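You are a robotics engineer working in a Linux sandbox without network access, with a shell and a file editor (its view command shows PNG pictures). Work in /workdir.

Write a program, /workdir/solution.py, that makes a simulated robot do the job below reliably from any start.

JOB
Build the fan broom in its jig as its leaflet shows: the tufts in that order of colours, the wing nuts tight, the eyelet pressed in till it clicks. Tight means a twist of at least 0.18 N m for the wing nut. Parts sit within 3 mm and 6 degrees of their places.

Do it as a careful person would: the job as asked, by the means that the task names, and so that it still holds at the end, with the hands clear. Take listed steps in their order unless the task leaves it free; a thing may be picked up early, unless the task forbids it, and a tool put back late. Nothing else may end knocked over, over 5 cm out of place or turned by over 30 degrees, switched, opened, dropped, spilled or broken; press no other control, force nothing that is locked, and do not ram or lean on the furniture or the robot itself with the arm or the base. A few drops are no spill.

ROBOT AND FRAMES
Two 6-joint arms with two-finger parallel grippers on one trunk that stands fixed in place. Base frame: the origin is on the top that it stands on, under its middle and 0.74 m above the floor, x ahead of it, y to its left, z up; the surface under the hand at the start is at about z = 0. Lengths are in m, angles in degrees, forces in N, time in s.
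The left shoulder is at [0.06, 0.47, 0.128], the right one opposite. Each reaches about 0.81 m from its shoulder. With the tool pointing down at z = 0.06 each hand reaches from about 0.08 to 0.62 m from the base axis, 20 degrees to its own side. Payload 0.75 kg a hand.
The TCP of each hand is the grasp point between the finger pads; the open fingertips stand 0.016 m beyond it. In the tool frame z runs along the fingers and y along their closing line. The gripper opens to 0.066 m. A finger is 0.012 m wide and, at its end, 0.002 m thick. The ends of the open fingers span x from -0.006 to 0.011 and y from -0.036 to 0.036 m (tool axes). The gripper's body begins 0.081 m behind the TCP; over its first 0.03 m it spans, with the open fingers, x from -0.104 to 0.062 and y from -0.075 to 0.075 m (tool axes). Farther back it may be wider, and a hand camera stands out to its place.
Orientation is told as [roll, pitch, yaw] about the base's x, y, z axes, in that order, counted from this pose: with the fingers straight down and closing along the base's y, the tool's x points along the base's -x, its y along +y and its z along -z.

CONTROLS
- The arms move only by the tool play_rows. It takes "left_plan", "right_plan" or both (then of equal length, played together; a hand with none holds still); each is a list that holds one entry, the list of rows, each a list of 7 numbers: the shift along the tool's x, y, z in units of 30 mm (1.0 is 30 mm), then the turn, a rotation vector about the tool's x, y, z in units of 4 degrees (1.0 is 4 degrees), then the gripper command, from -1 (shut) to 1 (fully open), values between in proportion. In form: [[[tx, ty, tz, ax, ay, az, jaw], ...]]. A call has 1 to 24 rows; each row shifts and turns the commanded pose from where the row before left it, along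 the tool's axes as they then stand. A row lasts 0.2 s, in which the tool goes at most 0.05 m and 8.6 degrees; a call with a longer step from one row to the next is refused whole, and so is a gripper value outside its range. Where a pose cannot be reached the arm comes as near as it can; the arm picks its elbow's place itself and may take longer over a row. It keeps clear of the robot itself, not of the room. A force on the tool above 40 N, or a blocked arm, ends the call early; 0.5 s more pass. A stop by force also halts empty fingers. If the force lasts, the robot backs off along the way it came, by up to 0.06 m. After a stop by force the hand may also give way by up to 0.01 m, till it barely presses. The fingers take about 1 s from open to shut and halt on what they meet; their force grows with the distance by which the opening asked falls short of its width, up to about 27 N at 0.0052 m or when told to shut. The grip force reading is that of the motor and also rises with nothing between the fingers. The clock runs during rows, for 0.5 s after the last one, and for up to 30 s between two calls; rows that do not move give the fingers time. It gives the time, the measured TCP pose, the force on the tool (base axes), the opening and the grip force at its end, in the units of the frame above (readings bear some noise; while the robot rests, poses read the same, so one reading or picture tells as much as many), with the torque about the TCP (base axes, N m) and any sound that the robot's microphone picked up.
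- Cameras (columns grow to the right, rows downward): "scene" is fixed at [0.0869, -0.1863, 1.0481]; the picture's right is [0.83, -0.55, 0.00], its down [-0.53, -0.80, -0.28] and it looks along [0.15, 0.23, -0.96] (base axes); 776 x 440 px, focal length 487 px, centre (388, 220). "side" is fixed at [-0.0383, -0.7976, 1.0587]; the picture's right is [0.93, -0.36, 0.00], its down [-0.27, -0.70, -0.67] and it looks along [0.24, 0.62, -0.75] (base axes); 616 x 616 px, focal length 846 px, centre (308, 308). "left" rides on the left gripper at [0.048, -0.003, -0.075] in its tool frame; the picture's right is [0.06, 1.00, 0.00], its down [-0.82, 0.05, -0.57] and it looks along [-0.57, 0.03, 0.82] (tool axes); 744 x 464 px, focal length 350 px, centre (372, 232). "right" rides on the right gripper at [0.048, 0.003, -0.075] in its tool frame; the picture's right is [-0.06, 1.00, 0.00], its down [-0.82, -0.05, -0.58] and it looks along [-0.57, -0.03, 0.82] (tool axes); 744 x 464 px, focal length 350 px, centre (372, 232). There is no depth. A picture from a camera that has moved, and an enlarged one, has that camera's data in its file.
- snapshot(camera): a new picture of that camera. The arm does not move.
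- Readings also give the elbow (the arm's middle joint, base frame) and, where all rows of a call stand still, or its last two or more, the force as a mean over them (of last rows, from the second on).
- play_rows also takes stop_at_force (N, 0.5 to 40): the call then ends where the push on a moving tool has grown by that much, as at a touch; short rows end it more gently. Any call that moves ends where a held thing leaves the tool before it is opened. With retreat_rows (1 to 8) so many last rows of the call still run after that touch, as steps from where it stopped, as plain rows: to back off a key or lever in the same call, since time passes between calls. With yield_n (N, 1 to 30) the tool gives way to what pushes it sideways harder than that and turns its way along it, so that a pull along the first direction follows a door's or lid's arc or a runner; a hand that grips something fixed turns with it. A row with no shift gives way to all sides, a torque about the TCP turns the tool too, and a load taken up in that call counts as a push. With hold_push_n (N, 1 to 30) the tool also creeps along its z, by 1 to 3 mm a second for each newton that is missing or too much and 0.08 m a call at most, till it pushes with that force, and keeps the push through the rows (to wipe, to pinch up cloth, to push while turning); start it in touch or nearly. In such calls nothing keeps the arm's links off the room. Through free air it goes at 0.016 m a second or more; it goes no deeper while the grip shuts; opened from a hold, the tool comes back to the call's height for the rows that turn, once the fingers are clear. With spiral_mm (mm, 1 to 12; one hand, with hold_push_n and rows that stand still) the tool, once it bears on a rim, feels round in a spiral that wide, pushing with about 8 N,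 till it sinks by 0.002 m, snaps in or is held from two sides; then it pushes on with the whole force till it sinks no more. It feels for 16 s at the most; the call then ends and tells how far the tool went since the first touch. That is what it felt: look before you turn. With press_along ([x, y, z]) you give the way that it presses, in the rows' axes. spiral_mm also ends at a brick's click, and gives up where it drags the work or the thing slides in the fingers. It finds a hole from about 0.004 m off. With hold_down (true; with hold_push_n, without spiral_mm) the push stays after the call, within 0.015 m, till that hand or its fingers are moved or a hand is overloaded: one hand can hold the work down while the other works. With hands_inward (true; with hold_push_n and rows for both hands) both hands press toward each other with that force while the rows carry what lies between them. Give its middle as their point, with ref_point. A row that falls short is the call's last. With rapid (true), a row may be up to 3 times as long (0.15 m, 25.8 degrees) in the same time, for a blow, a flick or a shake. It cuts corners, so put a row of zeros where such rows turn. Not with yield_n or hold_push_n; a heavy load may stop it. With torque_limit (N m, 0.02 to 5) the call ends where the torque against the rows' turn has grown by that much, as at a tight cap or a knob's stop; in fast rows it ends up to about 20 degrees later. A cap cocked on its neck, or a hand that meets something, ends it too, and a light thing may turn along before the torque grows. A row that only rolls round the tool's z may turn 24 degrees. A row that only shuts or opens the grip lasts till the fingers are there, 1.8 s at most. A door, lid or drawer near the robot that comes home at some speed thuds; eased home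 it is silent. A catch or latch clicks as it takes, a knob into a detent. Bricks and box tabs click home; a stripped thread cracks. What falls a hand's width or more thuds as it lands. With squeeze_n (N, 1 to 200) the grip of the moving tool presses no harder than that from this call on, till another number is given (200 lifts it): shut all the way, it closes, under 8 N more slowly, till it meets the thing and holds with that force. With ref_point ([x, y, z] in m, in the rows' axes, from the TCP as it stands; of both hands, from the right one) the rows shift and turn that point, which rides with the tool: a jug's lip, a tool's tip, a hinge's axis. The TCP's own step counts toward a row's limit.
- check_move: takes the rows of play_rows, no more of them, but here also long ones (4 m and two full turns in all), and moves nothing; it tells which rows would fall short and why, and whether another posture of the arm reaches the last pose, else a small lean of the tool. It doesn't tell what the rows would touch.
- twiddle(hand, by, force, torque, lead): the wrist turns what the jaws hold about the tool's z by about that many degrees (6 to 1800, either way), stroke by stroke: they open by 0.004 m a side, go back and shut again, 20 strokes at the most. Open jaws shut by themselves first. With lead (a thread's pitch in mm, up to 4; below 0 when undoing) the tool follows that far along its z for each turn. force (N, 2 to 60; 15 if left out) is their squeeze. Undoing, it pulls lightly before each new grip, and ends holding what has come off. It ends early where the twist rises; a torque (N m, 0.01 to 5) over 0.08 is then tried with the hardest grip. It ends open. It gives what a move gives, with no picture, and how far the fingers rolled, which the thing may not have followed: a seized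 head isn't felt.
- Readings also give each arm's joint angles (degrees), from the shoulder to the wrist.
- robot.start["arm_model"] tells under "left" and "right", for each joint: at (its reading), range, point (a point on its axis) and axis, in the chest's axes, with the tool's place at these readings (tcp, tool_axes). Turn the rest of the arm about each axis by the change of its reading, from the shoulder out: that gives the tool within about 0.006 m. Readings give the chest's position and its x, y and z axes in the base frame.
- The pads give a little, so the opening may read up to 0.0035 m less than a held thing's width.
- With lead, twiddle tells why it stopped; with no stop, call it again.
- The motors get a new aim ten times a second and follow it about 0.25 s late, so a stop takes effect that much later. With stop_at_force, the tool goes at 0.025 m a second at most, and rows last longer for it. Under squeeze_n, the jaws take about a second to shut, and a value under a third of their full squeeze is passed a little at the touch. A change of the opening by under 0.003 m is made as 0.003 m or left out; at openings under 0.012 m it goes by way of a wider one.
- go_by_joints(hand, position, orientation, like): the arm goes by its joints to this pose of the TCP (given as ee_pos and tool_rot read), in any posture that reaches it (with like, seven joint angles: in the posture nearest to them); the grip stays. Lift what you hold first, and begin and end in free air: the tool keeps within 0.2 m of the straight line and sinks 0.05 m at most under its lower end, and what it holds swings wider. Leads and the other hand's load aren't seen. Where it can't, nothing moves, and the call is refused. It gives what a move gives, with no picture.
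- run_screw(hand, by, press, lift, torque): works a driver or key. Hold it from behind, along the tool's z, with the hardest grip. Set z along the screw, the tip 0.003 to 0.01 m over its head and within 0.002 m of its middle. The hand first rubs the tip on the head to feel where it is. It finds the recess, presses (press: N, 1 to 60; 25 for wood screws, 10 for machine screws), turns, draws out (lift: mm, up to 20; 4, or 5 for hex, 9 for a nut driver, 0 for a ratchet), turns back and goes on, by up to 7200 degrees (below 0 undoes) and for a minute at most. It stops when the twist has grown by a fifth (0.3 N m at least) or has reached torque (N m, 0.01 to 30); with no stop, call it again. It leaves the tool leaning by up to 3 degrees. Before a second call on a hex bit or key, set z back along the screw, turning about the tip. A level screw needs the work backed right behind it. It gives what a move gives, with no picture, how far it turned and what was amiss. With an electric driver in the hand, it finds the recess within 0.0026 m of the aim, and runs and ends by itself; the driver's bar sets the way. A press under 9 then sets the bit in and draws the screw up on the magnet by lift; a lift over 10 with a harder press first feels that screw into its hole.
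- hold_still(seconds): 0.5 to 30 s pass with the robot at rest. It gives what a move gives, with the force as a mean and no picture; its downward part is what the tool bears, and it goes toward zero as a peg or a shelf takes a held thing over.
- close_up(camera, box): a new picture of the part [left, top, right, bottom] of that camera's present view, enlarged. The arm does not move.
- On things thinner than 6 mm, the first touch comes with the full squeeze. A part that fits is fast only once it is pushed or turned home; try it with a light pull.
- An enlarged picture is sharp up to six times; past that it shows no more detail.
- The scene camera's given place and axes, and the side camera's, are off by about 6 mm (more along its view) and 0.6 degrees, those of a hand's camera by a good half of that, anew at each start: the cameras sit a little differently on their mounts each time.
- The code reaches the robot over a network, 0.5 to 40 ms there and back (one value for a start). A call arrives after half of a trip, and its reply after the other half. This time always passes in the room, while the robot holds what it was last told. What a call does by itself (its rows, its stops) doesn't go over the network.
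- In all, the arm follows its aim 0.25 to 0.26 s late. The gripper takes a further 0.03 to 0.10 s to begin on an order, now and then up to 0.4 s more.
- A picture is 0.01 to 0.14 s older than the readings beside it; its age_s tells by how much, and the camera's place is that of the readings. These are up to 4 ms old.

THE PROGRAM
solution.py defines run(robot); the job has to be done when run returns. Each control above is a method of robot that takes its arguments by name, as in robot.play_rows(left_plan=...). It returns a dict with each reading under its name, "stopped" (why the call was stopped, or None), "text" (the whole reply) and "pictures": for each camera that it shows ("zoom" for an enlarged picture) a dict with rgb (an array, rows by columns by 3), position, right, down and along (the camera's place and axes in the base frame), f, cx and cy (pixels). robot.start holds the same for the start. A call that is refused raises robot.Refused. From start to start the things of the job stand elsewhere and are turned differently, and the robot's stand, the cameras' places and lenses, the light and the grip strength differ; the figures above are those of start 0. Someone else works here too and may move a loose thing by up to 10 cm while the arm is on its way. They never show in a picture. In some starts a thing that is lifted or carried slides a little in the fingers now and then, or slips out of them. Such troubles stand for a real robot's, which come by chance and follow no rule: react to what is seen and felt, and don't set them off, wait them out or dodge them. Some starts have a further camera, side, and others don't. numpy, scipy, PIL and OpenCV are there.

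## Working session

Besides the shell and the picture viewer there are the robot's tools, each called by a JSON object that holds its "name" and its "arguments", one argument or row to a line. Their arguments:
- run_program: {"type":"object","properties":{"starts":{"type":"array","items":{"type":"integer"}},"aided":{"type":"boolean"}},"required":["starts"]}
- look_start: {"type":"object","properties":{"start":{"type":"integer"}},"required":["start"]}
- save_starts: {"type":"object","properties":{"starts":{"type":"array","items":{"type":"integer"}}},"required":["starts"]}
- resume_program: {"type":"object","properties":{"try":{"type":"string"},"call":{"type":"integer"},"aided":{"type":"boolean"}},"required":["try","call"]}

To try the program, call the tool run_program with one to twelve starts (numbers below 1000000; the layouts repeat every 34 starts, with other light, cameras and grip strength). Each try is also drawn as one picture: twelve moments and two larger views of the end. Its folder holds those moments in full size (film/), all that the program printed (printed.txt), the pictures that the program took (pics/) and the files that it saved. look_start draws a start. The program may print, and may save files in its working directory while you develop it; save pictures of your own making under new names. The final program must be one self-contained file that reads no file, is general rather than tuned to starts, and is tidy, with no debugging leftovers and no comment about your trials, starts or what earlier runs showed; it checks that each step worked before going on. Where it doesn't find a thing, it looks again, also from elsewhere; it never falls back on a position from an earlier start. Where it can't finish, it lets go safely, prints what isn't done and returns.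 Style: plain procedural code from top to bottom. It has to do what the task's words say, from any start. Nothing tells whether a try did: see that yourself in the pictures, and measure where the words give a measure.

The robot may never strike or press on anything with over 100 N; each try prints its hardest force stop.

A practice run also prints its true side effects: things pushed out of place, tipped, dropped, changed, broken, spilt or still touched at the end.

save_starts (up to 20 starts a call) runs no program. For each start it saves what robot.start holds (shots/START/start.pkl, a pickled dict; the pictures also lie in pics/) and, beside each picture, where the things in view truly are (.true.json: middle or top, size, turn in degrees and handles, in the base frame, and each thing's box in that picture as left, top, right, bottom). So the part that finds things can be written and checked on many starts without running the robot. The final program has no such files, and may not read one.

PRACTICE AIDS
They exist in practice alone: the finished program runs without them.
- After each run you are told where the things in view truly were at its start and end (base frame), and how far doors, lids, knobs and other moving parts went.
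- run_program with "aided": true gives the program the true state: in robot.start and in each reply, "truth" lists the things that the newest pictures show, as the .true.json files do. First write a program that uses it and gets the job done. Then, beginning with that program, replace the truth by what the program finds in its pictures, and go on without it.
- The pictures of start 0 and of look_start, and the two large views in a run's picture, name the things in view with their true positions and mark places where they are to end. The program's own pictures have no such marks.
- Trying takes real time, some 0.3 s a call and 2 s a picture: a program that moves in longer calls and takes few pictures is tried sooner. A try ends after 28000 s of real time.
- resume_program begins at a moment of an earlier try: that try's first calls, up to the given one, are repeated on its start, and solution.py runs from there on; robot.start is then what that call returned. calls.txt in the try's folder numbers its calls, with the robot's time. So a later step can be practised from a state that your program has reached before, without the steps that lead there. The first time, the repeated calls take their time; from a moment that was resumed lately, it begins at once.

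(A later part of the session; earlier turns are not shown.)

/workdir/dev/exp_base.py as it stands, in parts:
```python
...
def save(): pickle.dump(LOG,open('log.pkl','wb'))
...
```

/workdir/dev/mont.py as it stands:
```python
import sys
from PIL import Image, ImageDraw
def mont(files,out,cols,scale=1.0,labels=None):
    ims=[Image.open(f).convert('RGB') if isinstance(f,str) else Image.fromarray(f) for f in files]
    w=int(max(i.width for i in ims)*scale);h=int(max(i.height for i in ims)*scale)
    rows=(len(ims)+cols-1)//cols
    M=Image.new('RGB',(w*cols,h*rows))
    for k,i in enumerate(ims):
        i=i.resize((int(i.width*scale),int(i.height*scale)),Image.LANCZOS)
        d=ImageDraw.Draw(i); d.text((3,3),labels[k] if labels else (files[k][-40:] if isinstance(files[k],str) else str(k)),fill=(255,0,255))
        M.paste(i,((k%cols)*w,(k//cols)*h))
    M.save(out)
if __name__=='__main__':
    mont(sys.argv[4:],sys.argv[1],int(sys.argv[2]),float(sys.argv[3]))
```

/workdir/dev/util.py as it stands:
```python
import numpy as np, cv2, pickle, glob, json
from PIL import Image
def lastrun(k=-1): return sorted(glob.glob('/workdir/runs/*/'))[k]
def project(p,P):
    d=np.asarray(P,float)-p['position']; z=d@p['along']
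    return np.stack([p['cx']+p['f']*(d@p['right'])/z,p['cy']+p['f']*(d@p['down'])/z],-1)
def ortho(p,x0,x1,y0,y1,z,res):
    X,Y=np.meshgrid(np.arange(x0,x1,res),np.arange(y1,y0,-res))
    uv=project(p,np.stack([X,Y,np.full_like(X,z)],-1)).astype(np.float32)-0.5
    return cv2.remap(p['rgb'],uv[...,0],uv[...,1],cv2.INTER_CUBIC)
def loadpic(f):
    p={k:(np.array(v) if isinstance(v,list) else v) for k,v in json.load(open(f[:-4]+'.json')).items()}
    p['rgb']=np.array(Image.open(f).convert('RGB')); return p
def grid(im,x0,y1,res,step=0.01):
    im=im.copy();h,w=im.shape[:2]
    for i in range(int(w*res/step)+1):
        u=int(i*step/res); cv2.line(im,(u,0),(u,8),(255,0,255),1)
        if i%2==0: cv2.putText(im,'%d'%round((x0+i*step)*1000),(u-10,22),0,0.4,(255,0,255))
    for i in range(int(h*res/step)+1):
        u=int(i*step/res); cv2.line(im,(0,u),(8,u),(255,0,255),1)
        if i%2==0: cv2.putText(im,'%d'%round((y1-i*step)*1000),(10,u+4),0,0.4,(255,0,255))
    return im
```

View /workdir/viz/a.png

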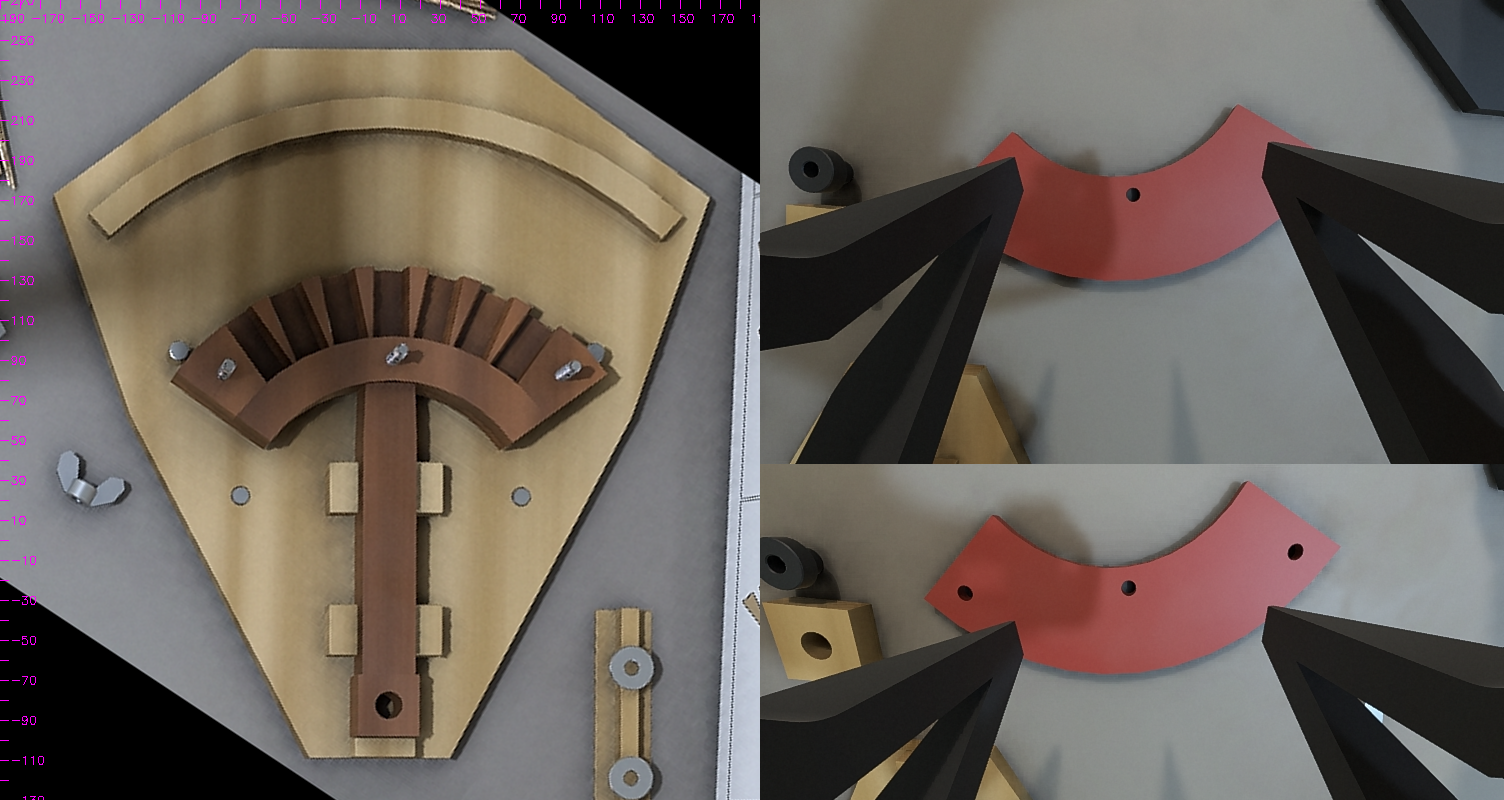

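```bash
cd /workdir; cat > dev/track0.py <<'E'
import numpy as np, cv2
from scipy.spatial.transform import Rotation as Rot
from util import *
GREY,WOOD,BROWN,RED,STEEL,DARK=range(6)
CHROMA={GREY:(0,0),WOOD:(.17,.36),BROWN:(.38,.25),RED:(.85,.06),STEEL:(0,-.03),DARK:(0,0)}
def polar(r,a): return (r*np.sin(np.radians(a)),r*np.cos(np.radians(a)))
def ring(c,r,n=16): return [(c[0]+polar(r,a)[0],c[1]+polar(r,a)[1]) for a in np.arange(n)*360/n]
def box(x0,x1,y0,y1): return [(x0,y0),(x1,y0),(x1,y1),(x0,y1)]
def sector(r0,r1,a0,a1,n):
    A=np.linspace(a0,a1,n+1)
    return [[polar(r0,a),polar(r1,a),polar(r1,b),polar(r0,b)] for a,b in zip(A,A[1:])]
def jig_solids(m):
    S=[]
    half=[(m['p1x'],m['p1y']),(m['p2x'],m['p2y']),(m['p3x'],m['p3y']),(m['p4x'],m['p4y'])]
    S.append((half+[(-x,y) for x,y in half[::-1]],0,12,WOOD))
    for q in sector(m['rin'],m['rslot'],-m['half'],m['half'],12): S.append((q,12,m['top'],BROWN))
    for q in sector(m['rslot']-1,m['rfl'],-m['half'],m['half'],12): S.append((q,12,m['floor'],BROWN))
    def wall(a,side,r):
        t=np.sqrt(r*r-(m['slot']/2)**2); u=np.array(polar(1,a)); v=np.array(polar(1,a+90))
        return tuple(u*t+v*side*m['slot']/2)
    for k in range(-3,3):
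        a,b=k*m['pitch'],(k+1)*m['pitch']
        S.append(([wall(a,1,m['rslot']-1),wall(a,1,m['rout']),wall(b,-1,m['rout']),wall(b,-1,m['rslot']-1)],12,m['top'],BROWN))
    for s in (-1,1):
        a=s*3*m['pitch']
        S.append(([wall(a,s,m['rslot']-1),wall(a,s,m['rout']),polar(m['rmid'],s*m['amid']),polar(m['rout'],s*m['half']),polar(m['rslot']-1,s*m['half'])],12,m['top'],BROWN))
        for y in (m['b1'],m['b2']): S.append((box(s*m['bx0'],s*m['bx1'],y-12.5,y+12.5),12,m['bz'],WOOD))
        S.append((ring((s*m['scx'],m['scy']),m['scr']),12,13,STEEL))
        S.append((ring((s*m['pinx'],m['piny']),m['pinr']),12,m['pinz'],STEEL))
        S.append((ring(polar(m['sr'],s*m['sa']),m['srad']),m['top'],m['sz'],STEEL))
    S.append((ring((0,m['cr']),m['srad']),m['top'],m['sz'],STEEL))
    S.append((box(-m['hw'],m['hw'],-70,76),12,m['hz'],BROWN))
    S.append((box(-m['ew'],m['ew'],-100,m['ey']),12,m['hz'],BROWN))
    S.append((box(-15,15,-110,-100.5),12,m['bz'],WOOD))
    for q in sector(m['ra0'],m['ra1'],-m['raa'],m['raa'],10): S.append((q,12,m['raz'],WOOD))
    return S
M0=dict(p1x=36,p1y=-110,p2x=126,p2y=60,p3x=163,p3y=170,p4x=65,p4y=245,rin=74,rslot=96,rout=130,rfl=130,half=54,top=33,floor=20,slot=16.5,pitch=11,rmid=130,amid=45,b1=22,b2=-48,bx0=13.5,bx1=27,bz=22,scx=70,scy=20,scr=4.5,pinx=103,piny=88,pinr=4.5,pinz=24,sr=114,sa=47,srad=3,sz=55,cr=85,hw=13,hz=30,ew=15,ey=-70,ra0=200,ra1=215,raa=43,raz=26)
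def build(S,counts=None,step=3.0):
    K=max(len(s[0]) for s in S)+2
    planes=np.zeros((len(S),K,4)); planes[...,3]=1
    P=[];T=[];own=[];cn=[];it=iter(counts or [])
    for i,(poly,z0,z1,lab) in enumerate(S):
        v=np.array(poly,float); w=np.roll(v,-1,0); e=w-v
        n=np.c_[e[:,1],-e[:,0]]/np.linalg.norm(e,axis=1)[:,None]
        n*=np.sign(np.sum(n*(v-v.mean(0))))
        planes[i,:len(v),:2]=n; planes[i,:len(v),3]=(n*v).sum(1)/1000
        planes[i,-2]=[0,0,1,z1/1000]; planes[i,-1]=[0,0,-1,-z0/1000]
        for a,b in zip(v,w):
            for A,B in (([*a,z1],[*b,z1]),([*a,z0],[*b,z0]),([*a,z0],[*a,z1])):
                A=np.array(A);B=np.array(B);l=np.linalg.norm(B-A)
                k=next(it) if counts else max(1,int(round(l/step))); cn.append(k)
                for t in (np.arange(k)+.5)/k: P.append(A+(B-A)*t);T.append((B-A)/l);own.append(i)
    return dict(planes=planes,lab=np.array([s[3] for s in S]),P=np.array(P)/1000,T=np.array(T),own=np.array(own),counts=cn)
def cast(mod,o,D):
    pl=mod['planes'].astype(np.float32)
    num=(pl[...,3]-pl[...,:3]@o).astype(np.float32)
    den=(D.astype(np.float32)@pl[...,:3].reshape(-1,3).T).reshape(len(D),*pl.shape[:2])
    with np.errstate(all='ignore'): t=num/den
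    tin=np.where(den<0,t,-np.inf).max(2); tout=np.where(den>0,t,np.inf).min(2)
    tin=np.where((tin<tout)&(tin>0),tin,np.inf); k=tin.argmin(1); d=tin.min(1)
    return np.where(np.isfinite(d),mod['lab'][k],GREY),d
def camR(p): return np.array([p['right'],p['down'],p['along']]).T
def pj(p,R,t,P):
    c=(P-t)@R; return p['f']*c[:,:2]/c[:,2:]+[p['cx'],p['cy']],c[:,2]
def rays(p,R,uv): return np.c_[(uv-[p['cx'],p['cy']])/p['f'],np.ones(len(uv))]@R.T
def select(mod,p,R,t,mask):
    H,W=mask.shape
    uv,z=pj(p,R,t,mod['P']); d=pj(p,R,t,mod['P']+mod['T']*1e-4)[0]-uv; l=np.linalg.norm(d,axis=1)
    ok=(z>.02)&(uv[:,0]>3)&(uv[:,0]<W-3)&(uv[:,1]>3)&(uv[:,1]<H-3)&(l>0.35e-4*p['f']/np.abs(z))
    i=np.flatnonzero(ok); i=i[mask[uv[i,1].astype(int),uv[i,0].astype(int)]]
    n=np.c_[d[i,1],-d[i,0]]/l[i,None]
    a,da=cast(mod,t,rays(p,R,uv[i]-n*.05)); b,db=cast(mod,t,rays(p,R,uv[i]+n*.05))
    k=(a!=b)&(np.abs(np.minimum(da,db)-z[i])<.0012); i,n,a,b=i[k],n[k],a[k],b[k]
    k=(cast(mod,t,rays(p,R,uv[i]-n*2.5))[0]==a)&(cast(mod,t,rays(p,R,uv[i]+n*2.5))[0]==b)
    return i[k],n[k],a[k],b[k]
CH=np.array([CHROMA[k] for k in range(6)])
def prep(p):
    if 'log' not in p:
        g=p['rgb'].astype(np.float32); p['lin']=g
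    return p
def measure(p,uv,n,a,b,L):
    s=np.arange(-L-4,L+4.1,.5); tg=np.c_[-n[:,1],n[:,0]]
    prof=0
    for o in (-1.5,-.5,.5,1.5):
        q=(uv[:,None]+n[:,None]*s[None,:,None]+tg[:,None]*o-.5).astype(np.float32)
        prof=prof+cv2.remap(p['lin'],q[...,0],q[...,1],cv2.INTER_LINEAR,borderMode=cv2.BORDER_REPLICATE)/4
    lg=np.log(prof+12); ch=np.stack([lg[...,0]-lg[...,1],lg[...,1]-lg[...,2]],-1)
    w=CH[b]-CH[a]; nw=np.linalg.norm(w,axis=1); c=(ch*(w/np.maximum(nw,1e-6)[:,None]**2)[:,None]).sum(-1)
    cs=np.cumsum(c,1); m=len(s); j=np.arange(8,m-8)
    step=((cs[:,j+6]-cs[:,j+1])-(cs[:,j-2]-cs[:,j-7]))/5
    sc=np.minimum(step,1.0)*np.exp(-.5*(s[j]/(L*.9))**2)
    k=sc.argmax(1); r=np.arange(len(k)); good=(step[r,k]>.3)&(nw>.1); k=j[k]
    g=np.linalg.norm(prof[:,2:]-prof[:,:-2],axis=2); g=np.pad(g,((0,0),(1,1)))
    win=k[:,None]+np.arange(-3,4); k2=k+g[r[:,None],win].argmax(1)-3
    gg=g[r[:,None],k2[:,None]+np.arange(-2,3)]**2
    off=s[k2]+.5*(gg@np.arange(-2,3))/np.maximum(gg.sum(1),1e-6)
    return off,good
def upd(R,t,x,c):
    Q=Rot.from_rotvec(x[:3]).as_matrix(); return Q@R,Q@(t-c)+c+x[3:]
def fit(mod,p,R,t,mask,Ls=(25,14,7,4,3)):
    prep(p)
    for L in Ls:
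        i,n,a,b=select(mod,p,R,t,mask); P=mod['P'][i]; uv=pj(p,R,t,P)[0]
        off,good=measure(p,uv,n,a,b,L); i,P,n=i[good],P[good],n[good]; tgt=uv[good]+n*off[good,None]
        for it in range(6):
            f=lambda x:((pj(p,*upd(R,t,x,t),P)[0]-tgt)*n).sum(1)
            r=f(np.zeros(6)); J=np.array([(f(e*1e-6)-r)/1e-6 for e in np.eye(6)]).T
            sg=max(.4,L/2*.6**it); w=1/(1+(r/sg)**2)
            H=J.T@(J*w[:,None]); x=-np.linalg.solve(H+np.diag([1e3]*3+[1e4]*3),J.T@(w*r)); R,t=upd(R,t,x,t)
    return R,t,dict(i=i,n=n,tgt=tgt,r=r,cov=np.linalg.inv(H+1e-3*np.eye(6)),frac=good.mean())
def fingermask(p):
    v=cv2.GaussianBlur(p['rgb'],(5,5),0).astype(int)
    dark=((v.max(2)<85)&(v.max(2)-v.min(2)<16)&(v[...,0]-v[...,2]<7)).astype(np.uint8)
    dark=cv2.morphologyEx(dark,cv2.MORPH_OPEN,np.ones((7,7),np.uint8))
    return cv2.dilate(dark,np.ones((11,11),np.uint8))==0
def draw(p,R,t,mod,info,s=2):
    im=cv2.resize(p['rgb'],None,fx=s,fy=s,interpolation=cv2.INTER_CUBIC)
    uv=pj(p,R,t,mod['P'][info['i']])[0]
    for (u,v),r in zip(uv,info['r']): cv2.circle(im,(int(u*s),int(v*s)),1,(0,255,0) if abs(r)<.7 else (255,0,255),-1)
    return im
E
cat > dev/fit1.py <<'E'
import sys; sys.path.insert(0,'/workdir/dev')
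from track0 import *
from kin import *
from mont import mont
import time
np.set_printoptions(precision=2,suppress=True,linewidth=200)
L=pickle.load(open('/workdir/runs/007_start2/log.pkl','rb'))
V=[l for l in L if l['tag'] in 'vs']; O=np.array([.385,-.09,0])
m=dict(M0); mod=build(jig_solids(m)); ims=[]
for k,l in enumerate(V):
    p=l['pic']; t0=time.time(); l['mask']=fingermask(p); R=camR(p); u,_,vt=np.linalg.svd(R); R=u@vt
    R1,t1,info=fit(mod,p,R,p['position']-O,l['mask'],(40,30,20,12,7,4,3))
    l['R'],l['t'],l['info'],l['R0']=R1,t1,info,R
    print(k,l['h'],l['tag'],np.degrees(Rot.from_matrix(R1@R.T).as_rotvec()),(t1+O-p['position'])*1000,len(info['r']),'%.2f %.2f %.1fs'%(np.median(np.abs(info['r'])),info['frac'],time.time()-t0))
    if l['tag']=='v': ims.append(draw(p,R1,t1,mod,info,1))
mont(ims[:4]+ims[14:16],'/workdir/viz/a.png',2)
pickle.dump(V,open('/tmp/V.pkl','wb'))
E
python3 dev/fit1.py
```

```text
0 right v [ 0.47  0.83 -0.14] [ 2.87  1.45 -1.79] 609 0.52 0.96 0.8s
1 right v [ 0.91  0.63 -0.21] [ 0.92  5.72 -0.98] 481 0.51 0.89 0.7s
2 right v [0.85 0.39 0.11] [ 4.21  1.79 -2.28] 428 0.57 0.89 0.6s
3 right v [ 0.69  0.6  -0.18] [ 3.39  2.56 -3.08] 491 0.68 0.90 0.7s
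4 right v [ 0.51  0.58 -0.25] [ 3.48  1.56 -1.63] 491 0.41 0.87 0.7s
5 right s [ 0.61  0.5  -0.19] [ 3.52  1.02 -2.42] 535 0.44 0.88 0.7s
6 right s [ 0.72  0.33 -0.19] [ 3.    0.66 -3.64] 590 0.54 0.88 0.7s
7 right s [ 0.58  0.47 -0.21] [ 3.08  1.26 -2.56] 544 0.45 0.89 0.7s
8 right s [ 0.49  0.52 -0.21] [ 3.5   1.66 -1.84] 495 0.43 0.88 0.7s
9 right s [ 0.48  0.64 -0.27] [ 3.99  1.68 -1.24] 453 0.38 0.86 0.6s
10 right s [ 0.53  0.74 -0.34] [ 4.58  1.61 -0.85] 398 0.45 0.83 0.6s
11 right v [ 0.35  0.46 -0.39] [-2.59 -2.3  -4.42] 449 0.49 0.86 0.6s
12 right v [ 0.16  0.52 -0.42] [ 1.61 -2.33 -2.17] 329 0.35 0.92 0.4s
13 right v [ 0.01  0.52 -0.1 ] [ 1.8  -2.   -3.09] 425 0.34 0.91 0.6s
14 right v [0.73 0.53 0.  ] [-0.94 -4.48 -2.02] 510 0.49 0.92 0.5s
15 right v [1.24 0.35 0.01] [ 2.52 -4.9  -3.49] 466 0.44 0.93 0.5s
16 right s [1.08 0.48 0.08] [ 2.55 -4.21 -3.12] 440 0.50 0.91 0.5s
17 right s [1.04 0.57 0.15] [ 2.86 -4.38 -2.46] 474 0.31 0.93 0.6s
18 right s [1.04 0.57 0.09] [ 2.63 -4.11 -2.6 ] 441 0.38 0.92 0.6s
19 right s [ 1.21  0.36 -0.03] [ 2.65 -4.68 -3.38] 458 0.46 0.95 0.5s
20 right s [1.23 0.3  0.01] [ 2.54 -4.41 -3.42] 442 0.47 0.95 0.5s
21 right s [1.13 0.25 0.05] [ 2.86 -4.29 -3.12] 313 0.43 0.92 0.4s
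22 right v [ 1.03  0.52 -0.36] [ 0.12 -4.02 -3.17] 440 0.53 0.96 0.4s
23 right v [ 0.53  0.48 -0.34] [-3.98 -2.64 -3.4 ] 395 0.38 0.84 0.5s
24 right v [ 0.91  0.27 -0.02] [ 0.25  3.15 -3.94] 348 0.45 0.80 0.6s
25 right v [ 0.66  0.45 -0.39] [ 2.26 -2.91 -2.36] 370 0.25 0.90 0.5s
26 left v [-1.94  2.11  2.4 ] [ 0.55  4.43 11.37] 417 0.68 0.90 0.6s
27 left v [-1.69  2.27  2.96] [ 3.46  2.74 10.6 ] 404 0.51 0.83 0.6s
28 left v [-1.86  1.88  3.76] [ 2.64  5.13 10.35] 288 0.60 0.79 0.5s
29 left v [-1.59  2.55  2.61] [1.01 7.1  8.84] 382 0.31 0.92 0.5s
30 left v [-2.33  2.43  2.48] [ 2.42  8.83 11.97] 432 0.55 0.92 0.6s
31 left s [-2.17  2.36  2.63] [ 1.86  8.47 12.26] 502 0.55 0.96 0.6s
32 left s [-2.12  2.5   2.58] [ 2.85  8.71 12.17] 503 0.56 0.97 0.6s
33 left s [-2.14  2.46  2.56] [ 2.49  8.44 12.24] 517 0.53 0.97 0.6s
34 left s [-2.31  2.4   2.54] [ 1.86  8.77 12.25] 447 0.59 0.93 0.6s
35 left s [-2.4   2.49  2.5 ] [ 2.61  9.01 11.7 ] 398 0.66 0.98 0.6s
36 left s [-2.45  2.5   2.68] [ 1.85  8.76 12.31] 368 0.52 0.99 0.5s
37 left v [-1.68  2.91  3.04] [-2.71  4.07  9.55] 584 0.45 0.93 0.7s
38 left v [-1.39  2.51  2.52] [3.71 8.9  7.91] 410 0.32 0.85 0.5s
39 left v [-1.64  2.94  3.26] [ 0.78  7.01 11.32] 463 0.41 0.94 0.7s
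40 left v [-1.86  2.26  2.63] [ 1.98  5.81 12.75] 405 0.63 0.94 0.5s
41 left v [-1.49  2.59  2.91] [3.6  8.4  6.05] 482 0.50 0.86 0.7s
42 left s [-1.43  2.62  2.85] [ 3.89 10.05  7.12] 459 0.29 0.83 0.7s
43 left s [-1.32  2.56  2.9 ] [ 3.51 10.2   7.59] 454 0.31 0.83 0.6s
44 left s [-1.39  2.58  2.87] [ 3.83 10.16  7.23] 450 0.26 0.82 0.7s
45 left s [-1.44  2.58  2.89] [3.69 7.91 6.28] 470 0.43 0.84 0.7s
46 left s [-1.45  2.43  3.  ] [2.96 7.71 6.17] 484 0.41 0.84 0.7s
47 left s [-1.54  2.41  3.03] [2.89 7.93 6.19] 467 0.39 0.86 0.6s
48 left v [-1.73  2.82  3.26] [-0.16  7.49  7.52] 522 0.45 0.95 0.6s
49 left v [-1.72  2.42  3.19] [2.15 7.86 5.26] 535 0.50 0.90 0.7s
50 left v [-1.62  2.23  2.78] [2.58 8.54 6.25] 490 0.38 0.89 0.6s
51 left v [-1.71  2.56  3.01] [1.3  7.45 7.4 ] 475 0.52 0.91 0.6s
```

View /workdir/viz/a.png

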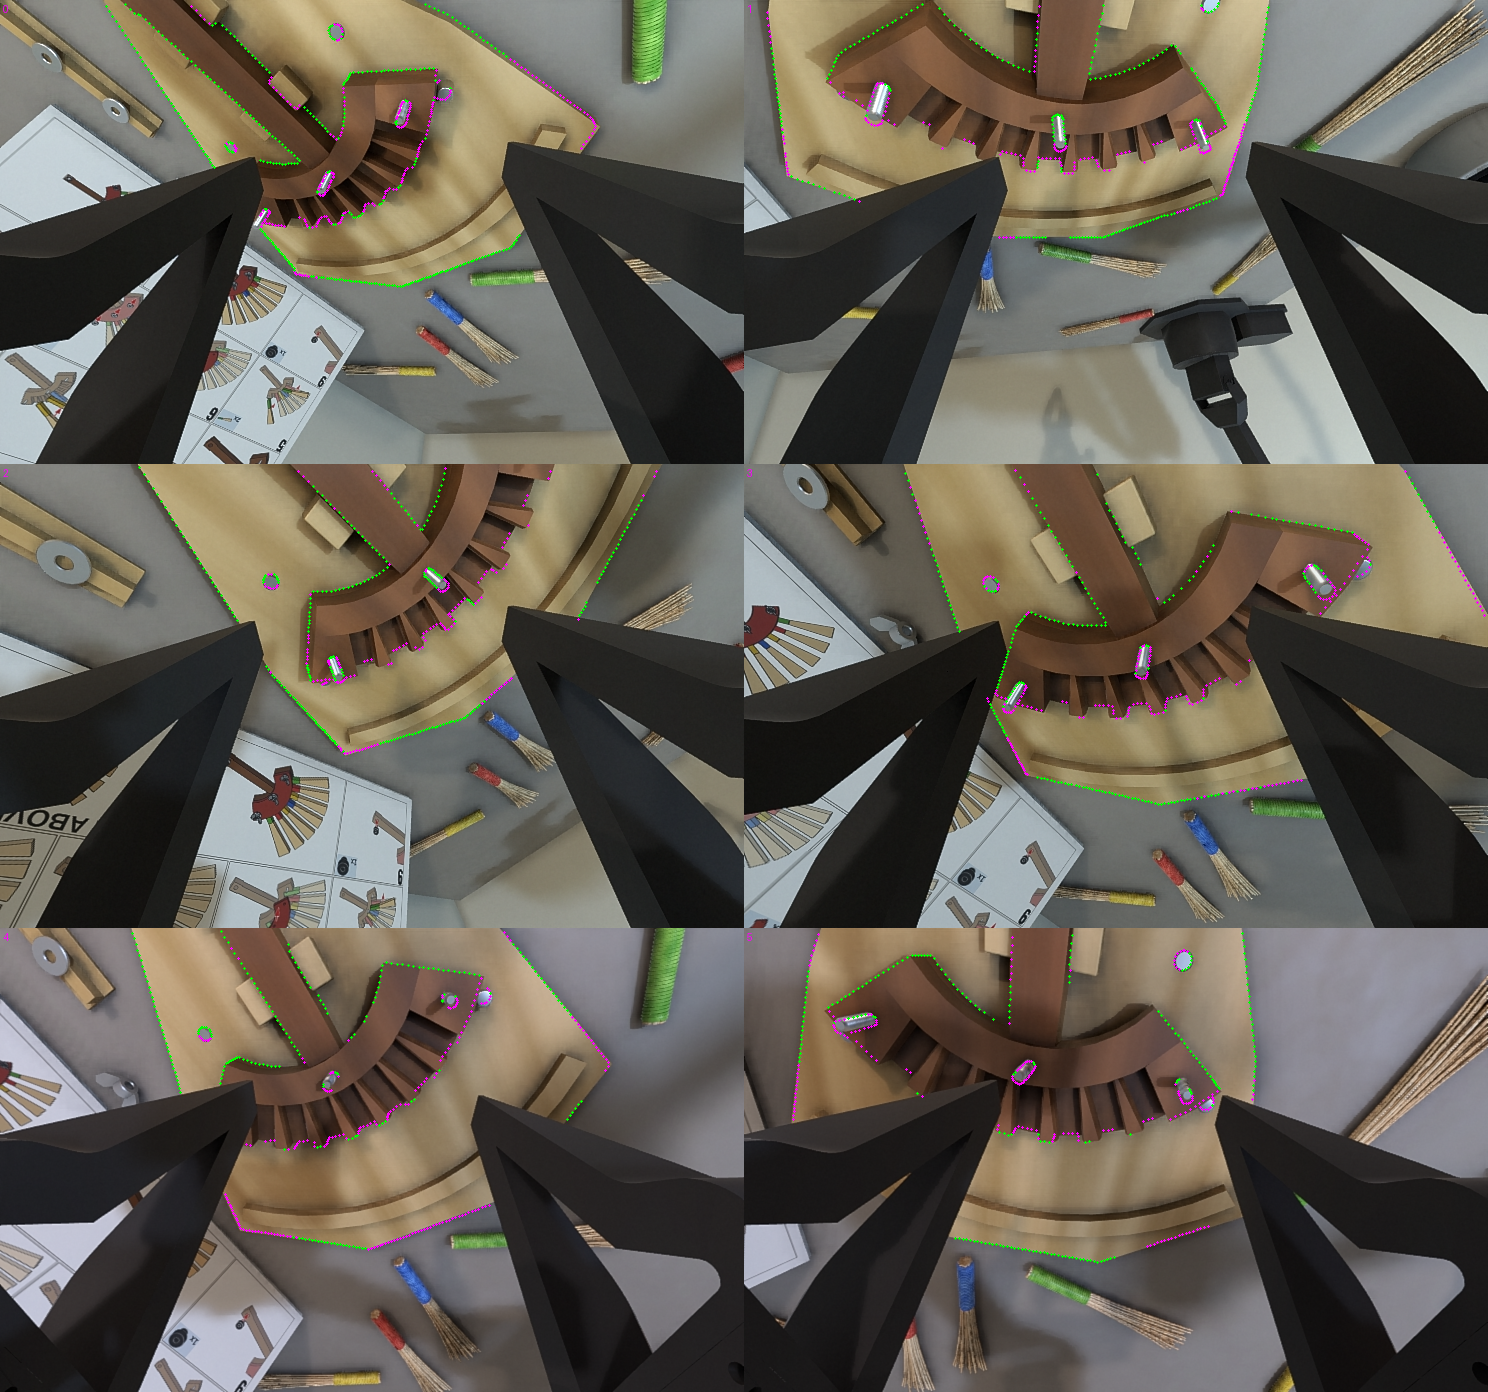

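```bash
cd /workdir; cat > dev/ba.py <<'E'
import sys; sys.path.insert(0,'/workdir/dev')
from track0 import *
from mont import mont
np.set_printoptions(precision=2,suppress=True,linewidth=200)
V=[l for l in pickle.load(open('/tmp/V.pkl','rb')) if l['tag']=='v']
L=pickle.load(open('/workdir/runs/006_start0/log.pkl','rb'))
m=dict(M0); mod=build(jig_solids(m))
for i in [0,2,3,4,5,6,7,8,9,35,36,29]:
    l=L[i];p=l['pic']; l['mask']=fingermask(p); u,_,vt=np.linalg.svd(camR(p))
    l['R'],l['t'],info=fit(mod,p,u@vt,p['position']-[.335,-.04,0],l['mask'],(40,30,20,12,7,4,3)); print(i,np.median(np.abs(info['r'])),info['frac'])
    if np.median(np.abs(info['r']))<1.2: V.append(l)
names=[k for k in m if k not in ('amid','ra0','raa')]
for rnd in range(5):
    mod=build(jig_solids(m)); dP=[]
    for k in names:
        m2=dict(m); m2[k]+=.01; dP.append((build(jig_solids(m2),mod['counts'])['P']-mod['P'])/.01)
    Hs=np.eye(len(names))*.3; gs=np.zeros(len(names)); res=[]
    for l in V:
        p=l['pic']; R,t,info=fit(mod,p,l['R'],l['t'],l['mask'],(6,5) if rnd<3 else (3,3)); l['R'],l['t'],l['info']=R,t,info
        P=mod['P'][info['i']]; f=lambda P,x:((pj(p,*upd(R,t,x,t),P)[0]-info['tgt'])*info['n']).sum(1)
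        z=np.zeros(6); r=f(P,z); A=np.array([(f(P,e*1e-6)-r)/1e-6 for e in np.eye(6)]).T
        B=np.array([(f(P+d[info['i']]*.01,z)-r)/.01 for d in dP]).T
        w=1/(1+(r/(2 if rnd<2 else .7))**2); Aw=A*w[:,None]; Q=np.linalg.inv(Aw.T@A)
        Bp=B-A@Q@(Aw.T@B); rp=r-A@Q@(Aw.T@r); Hs+=Bp.T@(Bp*w[:,None]); gs+=Bp.T@(w*rp); res+=list(np.abs(r))
    x=-np.linalg.solve(Hs,gs); sd=np.sqrt(np.diag(np.linalg.inv(Hs)))
    for k,d in zip(names,x): m[k]+=d
    print(rnd,np.median(res))
print({k:(round(float(m[k]),2),round(float(s),2)) for k,s in zip(names,sd)})
pickle.dump(m,open('/tmp/m.pkl','wb'))
mod=build(jig_solids(m)); ims=[]
for l in (V[1],V[-9]):
    R,t,info=fit(mod,l['pic'],l['R'],l['t'],l['mask'],(3,3)); ims.append(draw(l['pic'],R,t,mod,info,2)[:600])
mont(ims,'/workdir/viz/a.png',1)
E
python3 dev/ba.py
```

```text
0 0.2867765775419202 0.9063063063063063
2 0.24441674688304305 0.883008356545961
3 0.4444963675005687 0.9422572178477691
4 0.373309942225852 0.874766355140187
5 0.3595167640665951 0.8864970645792564
6 0.3990047847269381 0.8266423357664233
7 0.2927496244472716 0.8867924528301887
8 0.6470260737385394 0.8212765957446808
9 0.43050215519867563 0.9485981308411215
35 1.0073398553402386 0.7958333333333333
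36 0.3357039748270956 0.8516483516483516
29 0.3963784942986272 0.9513590844062947
0 0.4609815496479954
1 0.14263770928190306
2 0.124261077009104
3 0.10586245712888502
4 0.10144372978864932
{'p1x': (35.19, 0.06), 'p1y': (-109.97, 0.1), 'p2x': (125.45, 0.18), 'p2y': (60.47, 0.31), 'p3x': (163.95, 0.19), 'p3y': (170.16, 0.26), 'p4x': (64.94, 0.14), 'p4y': (242.92, 0.34), 'rin': (73.61, 0.14), 'rslot': (96.05, 1.83), 'rout': (129.75, 0.2), 'rfl': (130.92, 0.2), 'half': (53.83, 0.04), 'top': (33.57, 0.06), 'floor': (19.98, 0.09), 'slot': (16.14, 0.08), 'pitch': (11.88, 0.01), 'rmid': (131.06, 0.2), 'b1': (22.76, 0.19), 'b2': (-47.56, 0.17), 'bx0': (13.97, 0.06), 'bx1': (27.0, 1.83), 'bz': (23.42, 0.12), 'scx': (70.1, 0.08), 'scy': (20.37, 0.11), 'scr': (4.33, 0.03), 'pinx': (102.96, 0.13), 'piny': (89.83, 0.17), 'pinr': (4.26, 0.06), 'pinz': (24.17, 0.14), 'sr': (112.79, 0.17), 'sa': (47.33, 0.03), 'srad': (2.9, 0.01), 'sz': (53.36, 0.09), 'cr': (83.78, 0.16), 'hw': (13.06, 0.02), 'hz': (29.95, 0.08), 'ew': (15.07, 0.04), 'ey': (-70.0, 0.21), 'ra1': (215.5, 0.69), 'raz': (22.47, 0.46)}
```

View /workdir/viz/a.png

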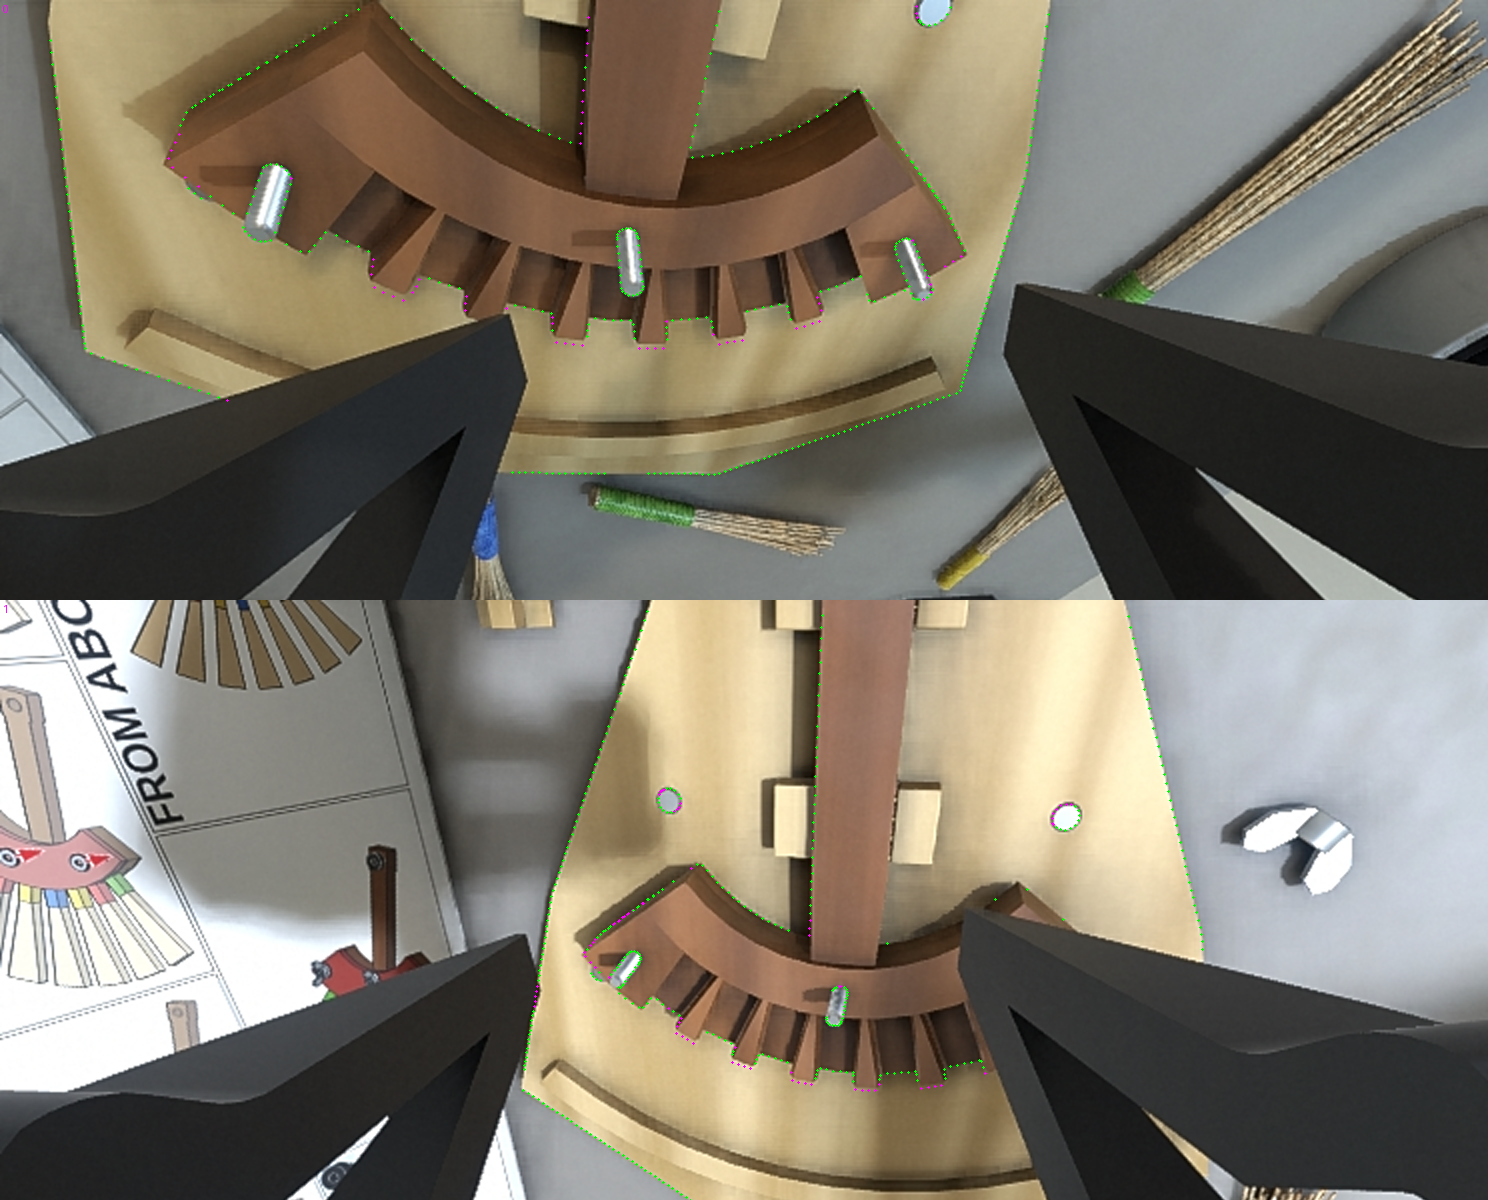

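```bash
cd /workdir; python3 - <<'E'
import re
s=open('dev/track0.py').read()
s=s.replace("S.append(([wall(a,1,m['rslot']-1),wall(a,1,m['rout']),wall(b,-1,m['rout']),wall(b,-1,m['rslot']-1)],12,m['top'],BROWN))","S.append(([wall(a,1,m['rslot']-1),wall(a,1,m['rdiv']),wall(b,-1,m['rdiv']),wall(b,-1,m['rslot']-1)],12,m['dz'],BROWN))")
s=s.replace("M0=dict(","M0=dict(rdiv=129.5,dz=32.5,rcor=130,").replace("polar(m['rout'],s*m['half'])","polar(m['rcor'],s*m['half'])")
s=s.replace("def build(","import os\nif os.path.exists('/tmp/m.pkl'): M0.update(pickle.load(open('/tmp/m.pkl','rb')))\ndef build(")
open('dev/track0.py','w').write(s)
E
cat >> dev/ba.py <<'E'
pickle.dump(V,open('/tmp/V2.pkl','wb'))
def posed(l):
    p=dict(l['pic']); p['position']=l['t']; p['right'],p['down'],p['along']=l['R'].T; return p
a=grid(ortho(posed(V[-2]),-0.07,0.07,0.06,0.14,m['top']/1000,0.0001),-0.07,0.14,0.0001,0.005)
b=grid(ortho(posed(V[-11]),-0.07,0.07,-0.11,-0.06,m['hz']/1000,0.0001),-0.07,-0.06,0.0001,0.005)
Image.fromarray(np.vstack([a[:,:1400],b[:,:1400]])).save('/workdir/viz/a.png')
E
python3 dev/ba.py | tail -2
```

```text
4 0.0909807126082831
{'rdiv': (129.65, 0.2), 'dz': (30.61, 0.09), 'rcor': (130.23, 0.19), 'p1x': (35.07, 0.06), 'p1y': (-109.98, 0.1), 'p2x': (125.06, 0.18), 'p2y': (59.94, 0.31), 'p3x': (163.4, 0.18), 'p3y': (169.25, 0.25), 'p4x': (64.69, 0.14), 'p4y': (241.73, 0.33), 'rin': (73.12, 0.13), 'rslot': (96.04, 1.83), 'rout': (129.28, 0.2), 'rfl': (130.17, 0.2), 'half': (53.95, 0.04), 'top': (33.7, 0.06), 'floor': (19.95, 0.08), 'slot': (15.99, 0.06), 'pitch': (11.95, 0.01), 'rmid': (129.99, 0.2), 'b1': (22.37, 0.2), 'b2': (-47.75, 0.17), 'bx0': (13.91, 0.06), 'bx1': (27.0, 1.83), 'bz': (23.38, 0.12), 'scx': (69.89, 0.08), 'scy': (19.98, 0.11), 'scr': (4.3, 0.03), 'pinx': (102.62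, 0.12), 'piny': (89.2, 0.17), 'pinr': (4.25, 0.06), 'pinz': (24.17, 0.14), 'sr': (112.17, 0.16), 'sa': (47.45, 0.03), 'srad': (2.91, 0.01), 'sz': (53.24, 0.09), 'cr': (83.17, 0.16), 'hw': (13.02, 0.02), 'hz': (29.92, 0.08), 'ew': (15.02, 0.04), 'ey': (-70.1, 0.21), 'ra1': (216.11, 1.38), 'raz': (21.15, 0.63)}
```

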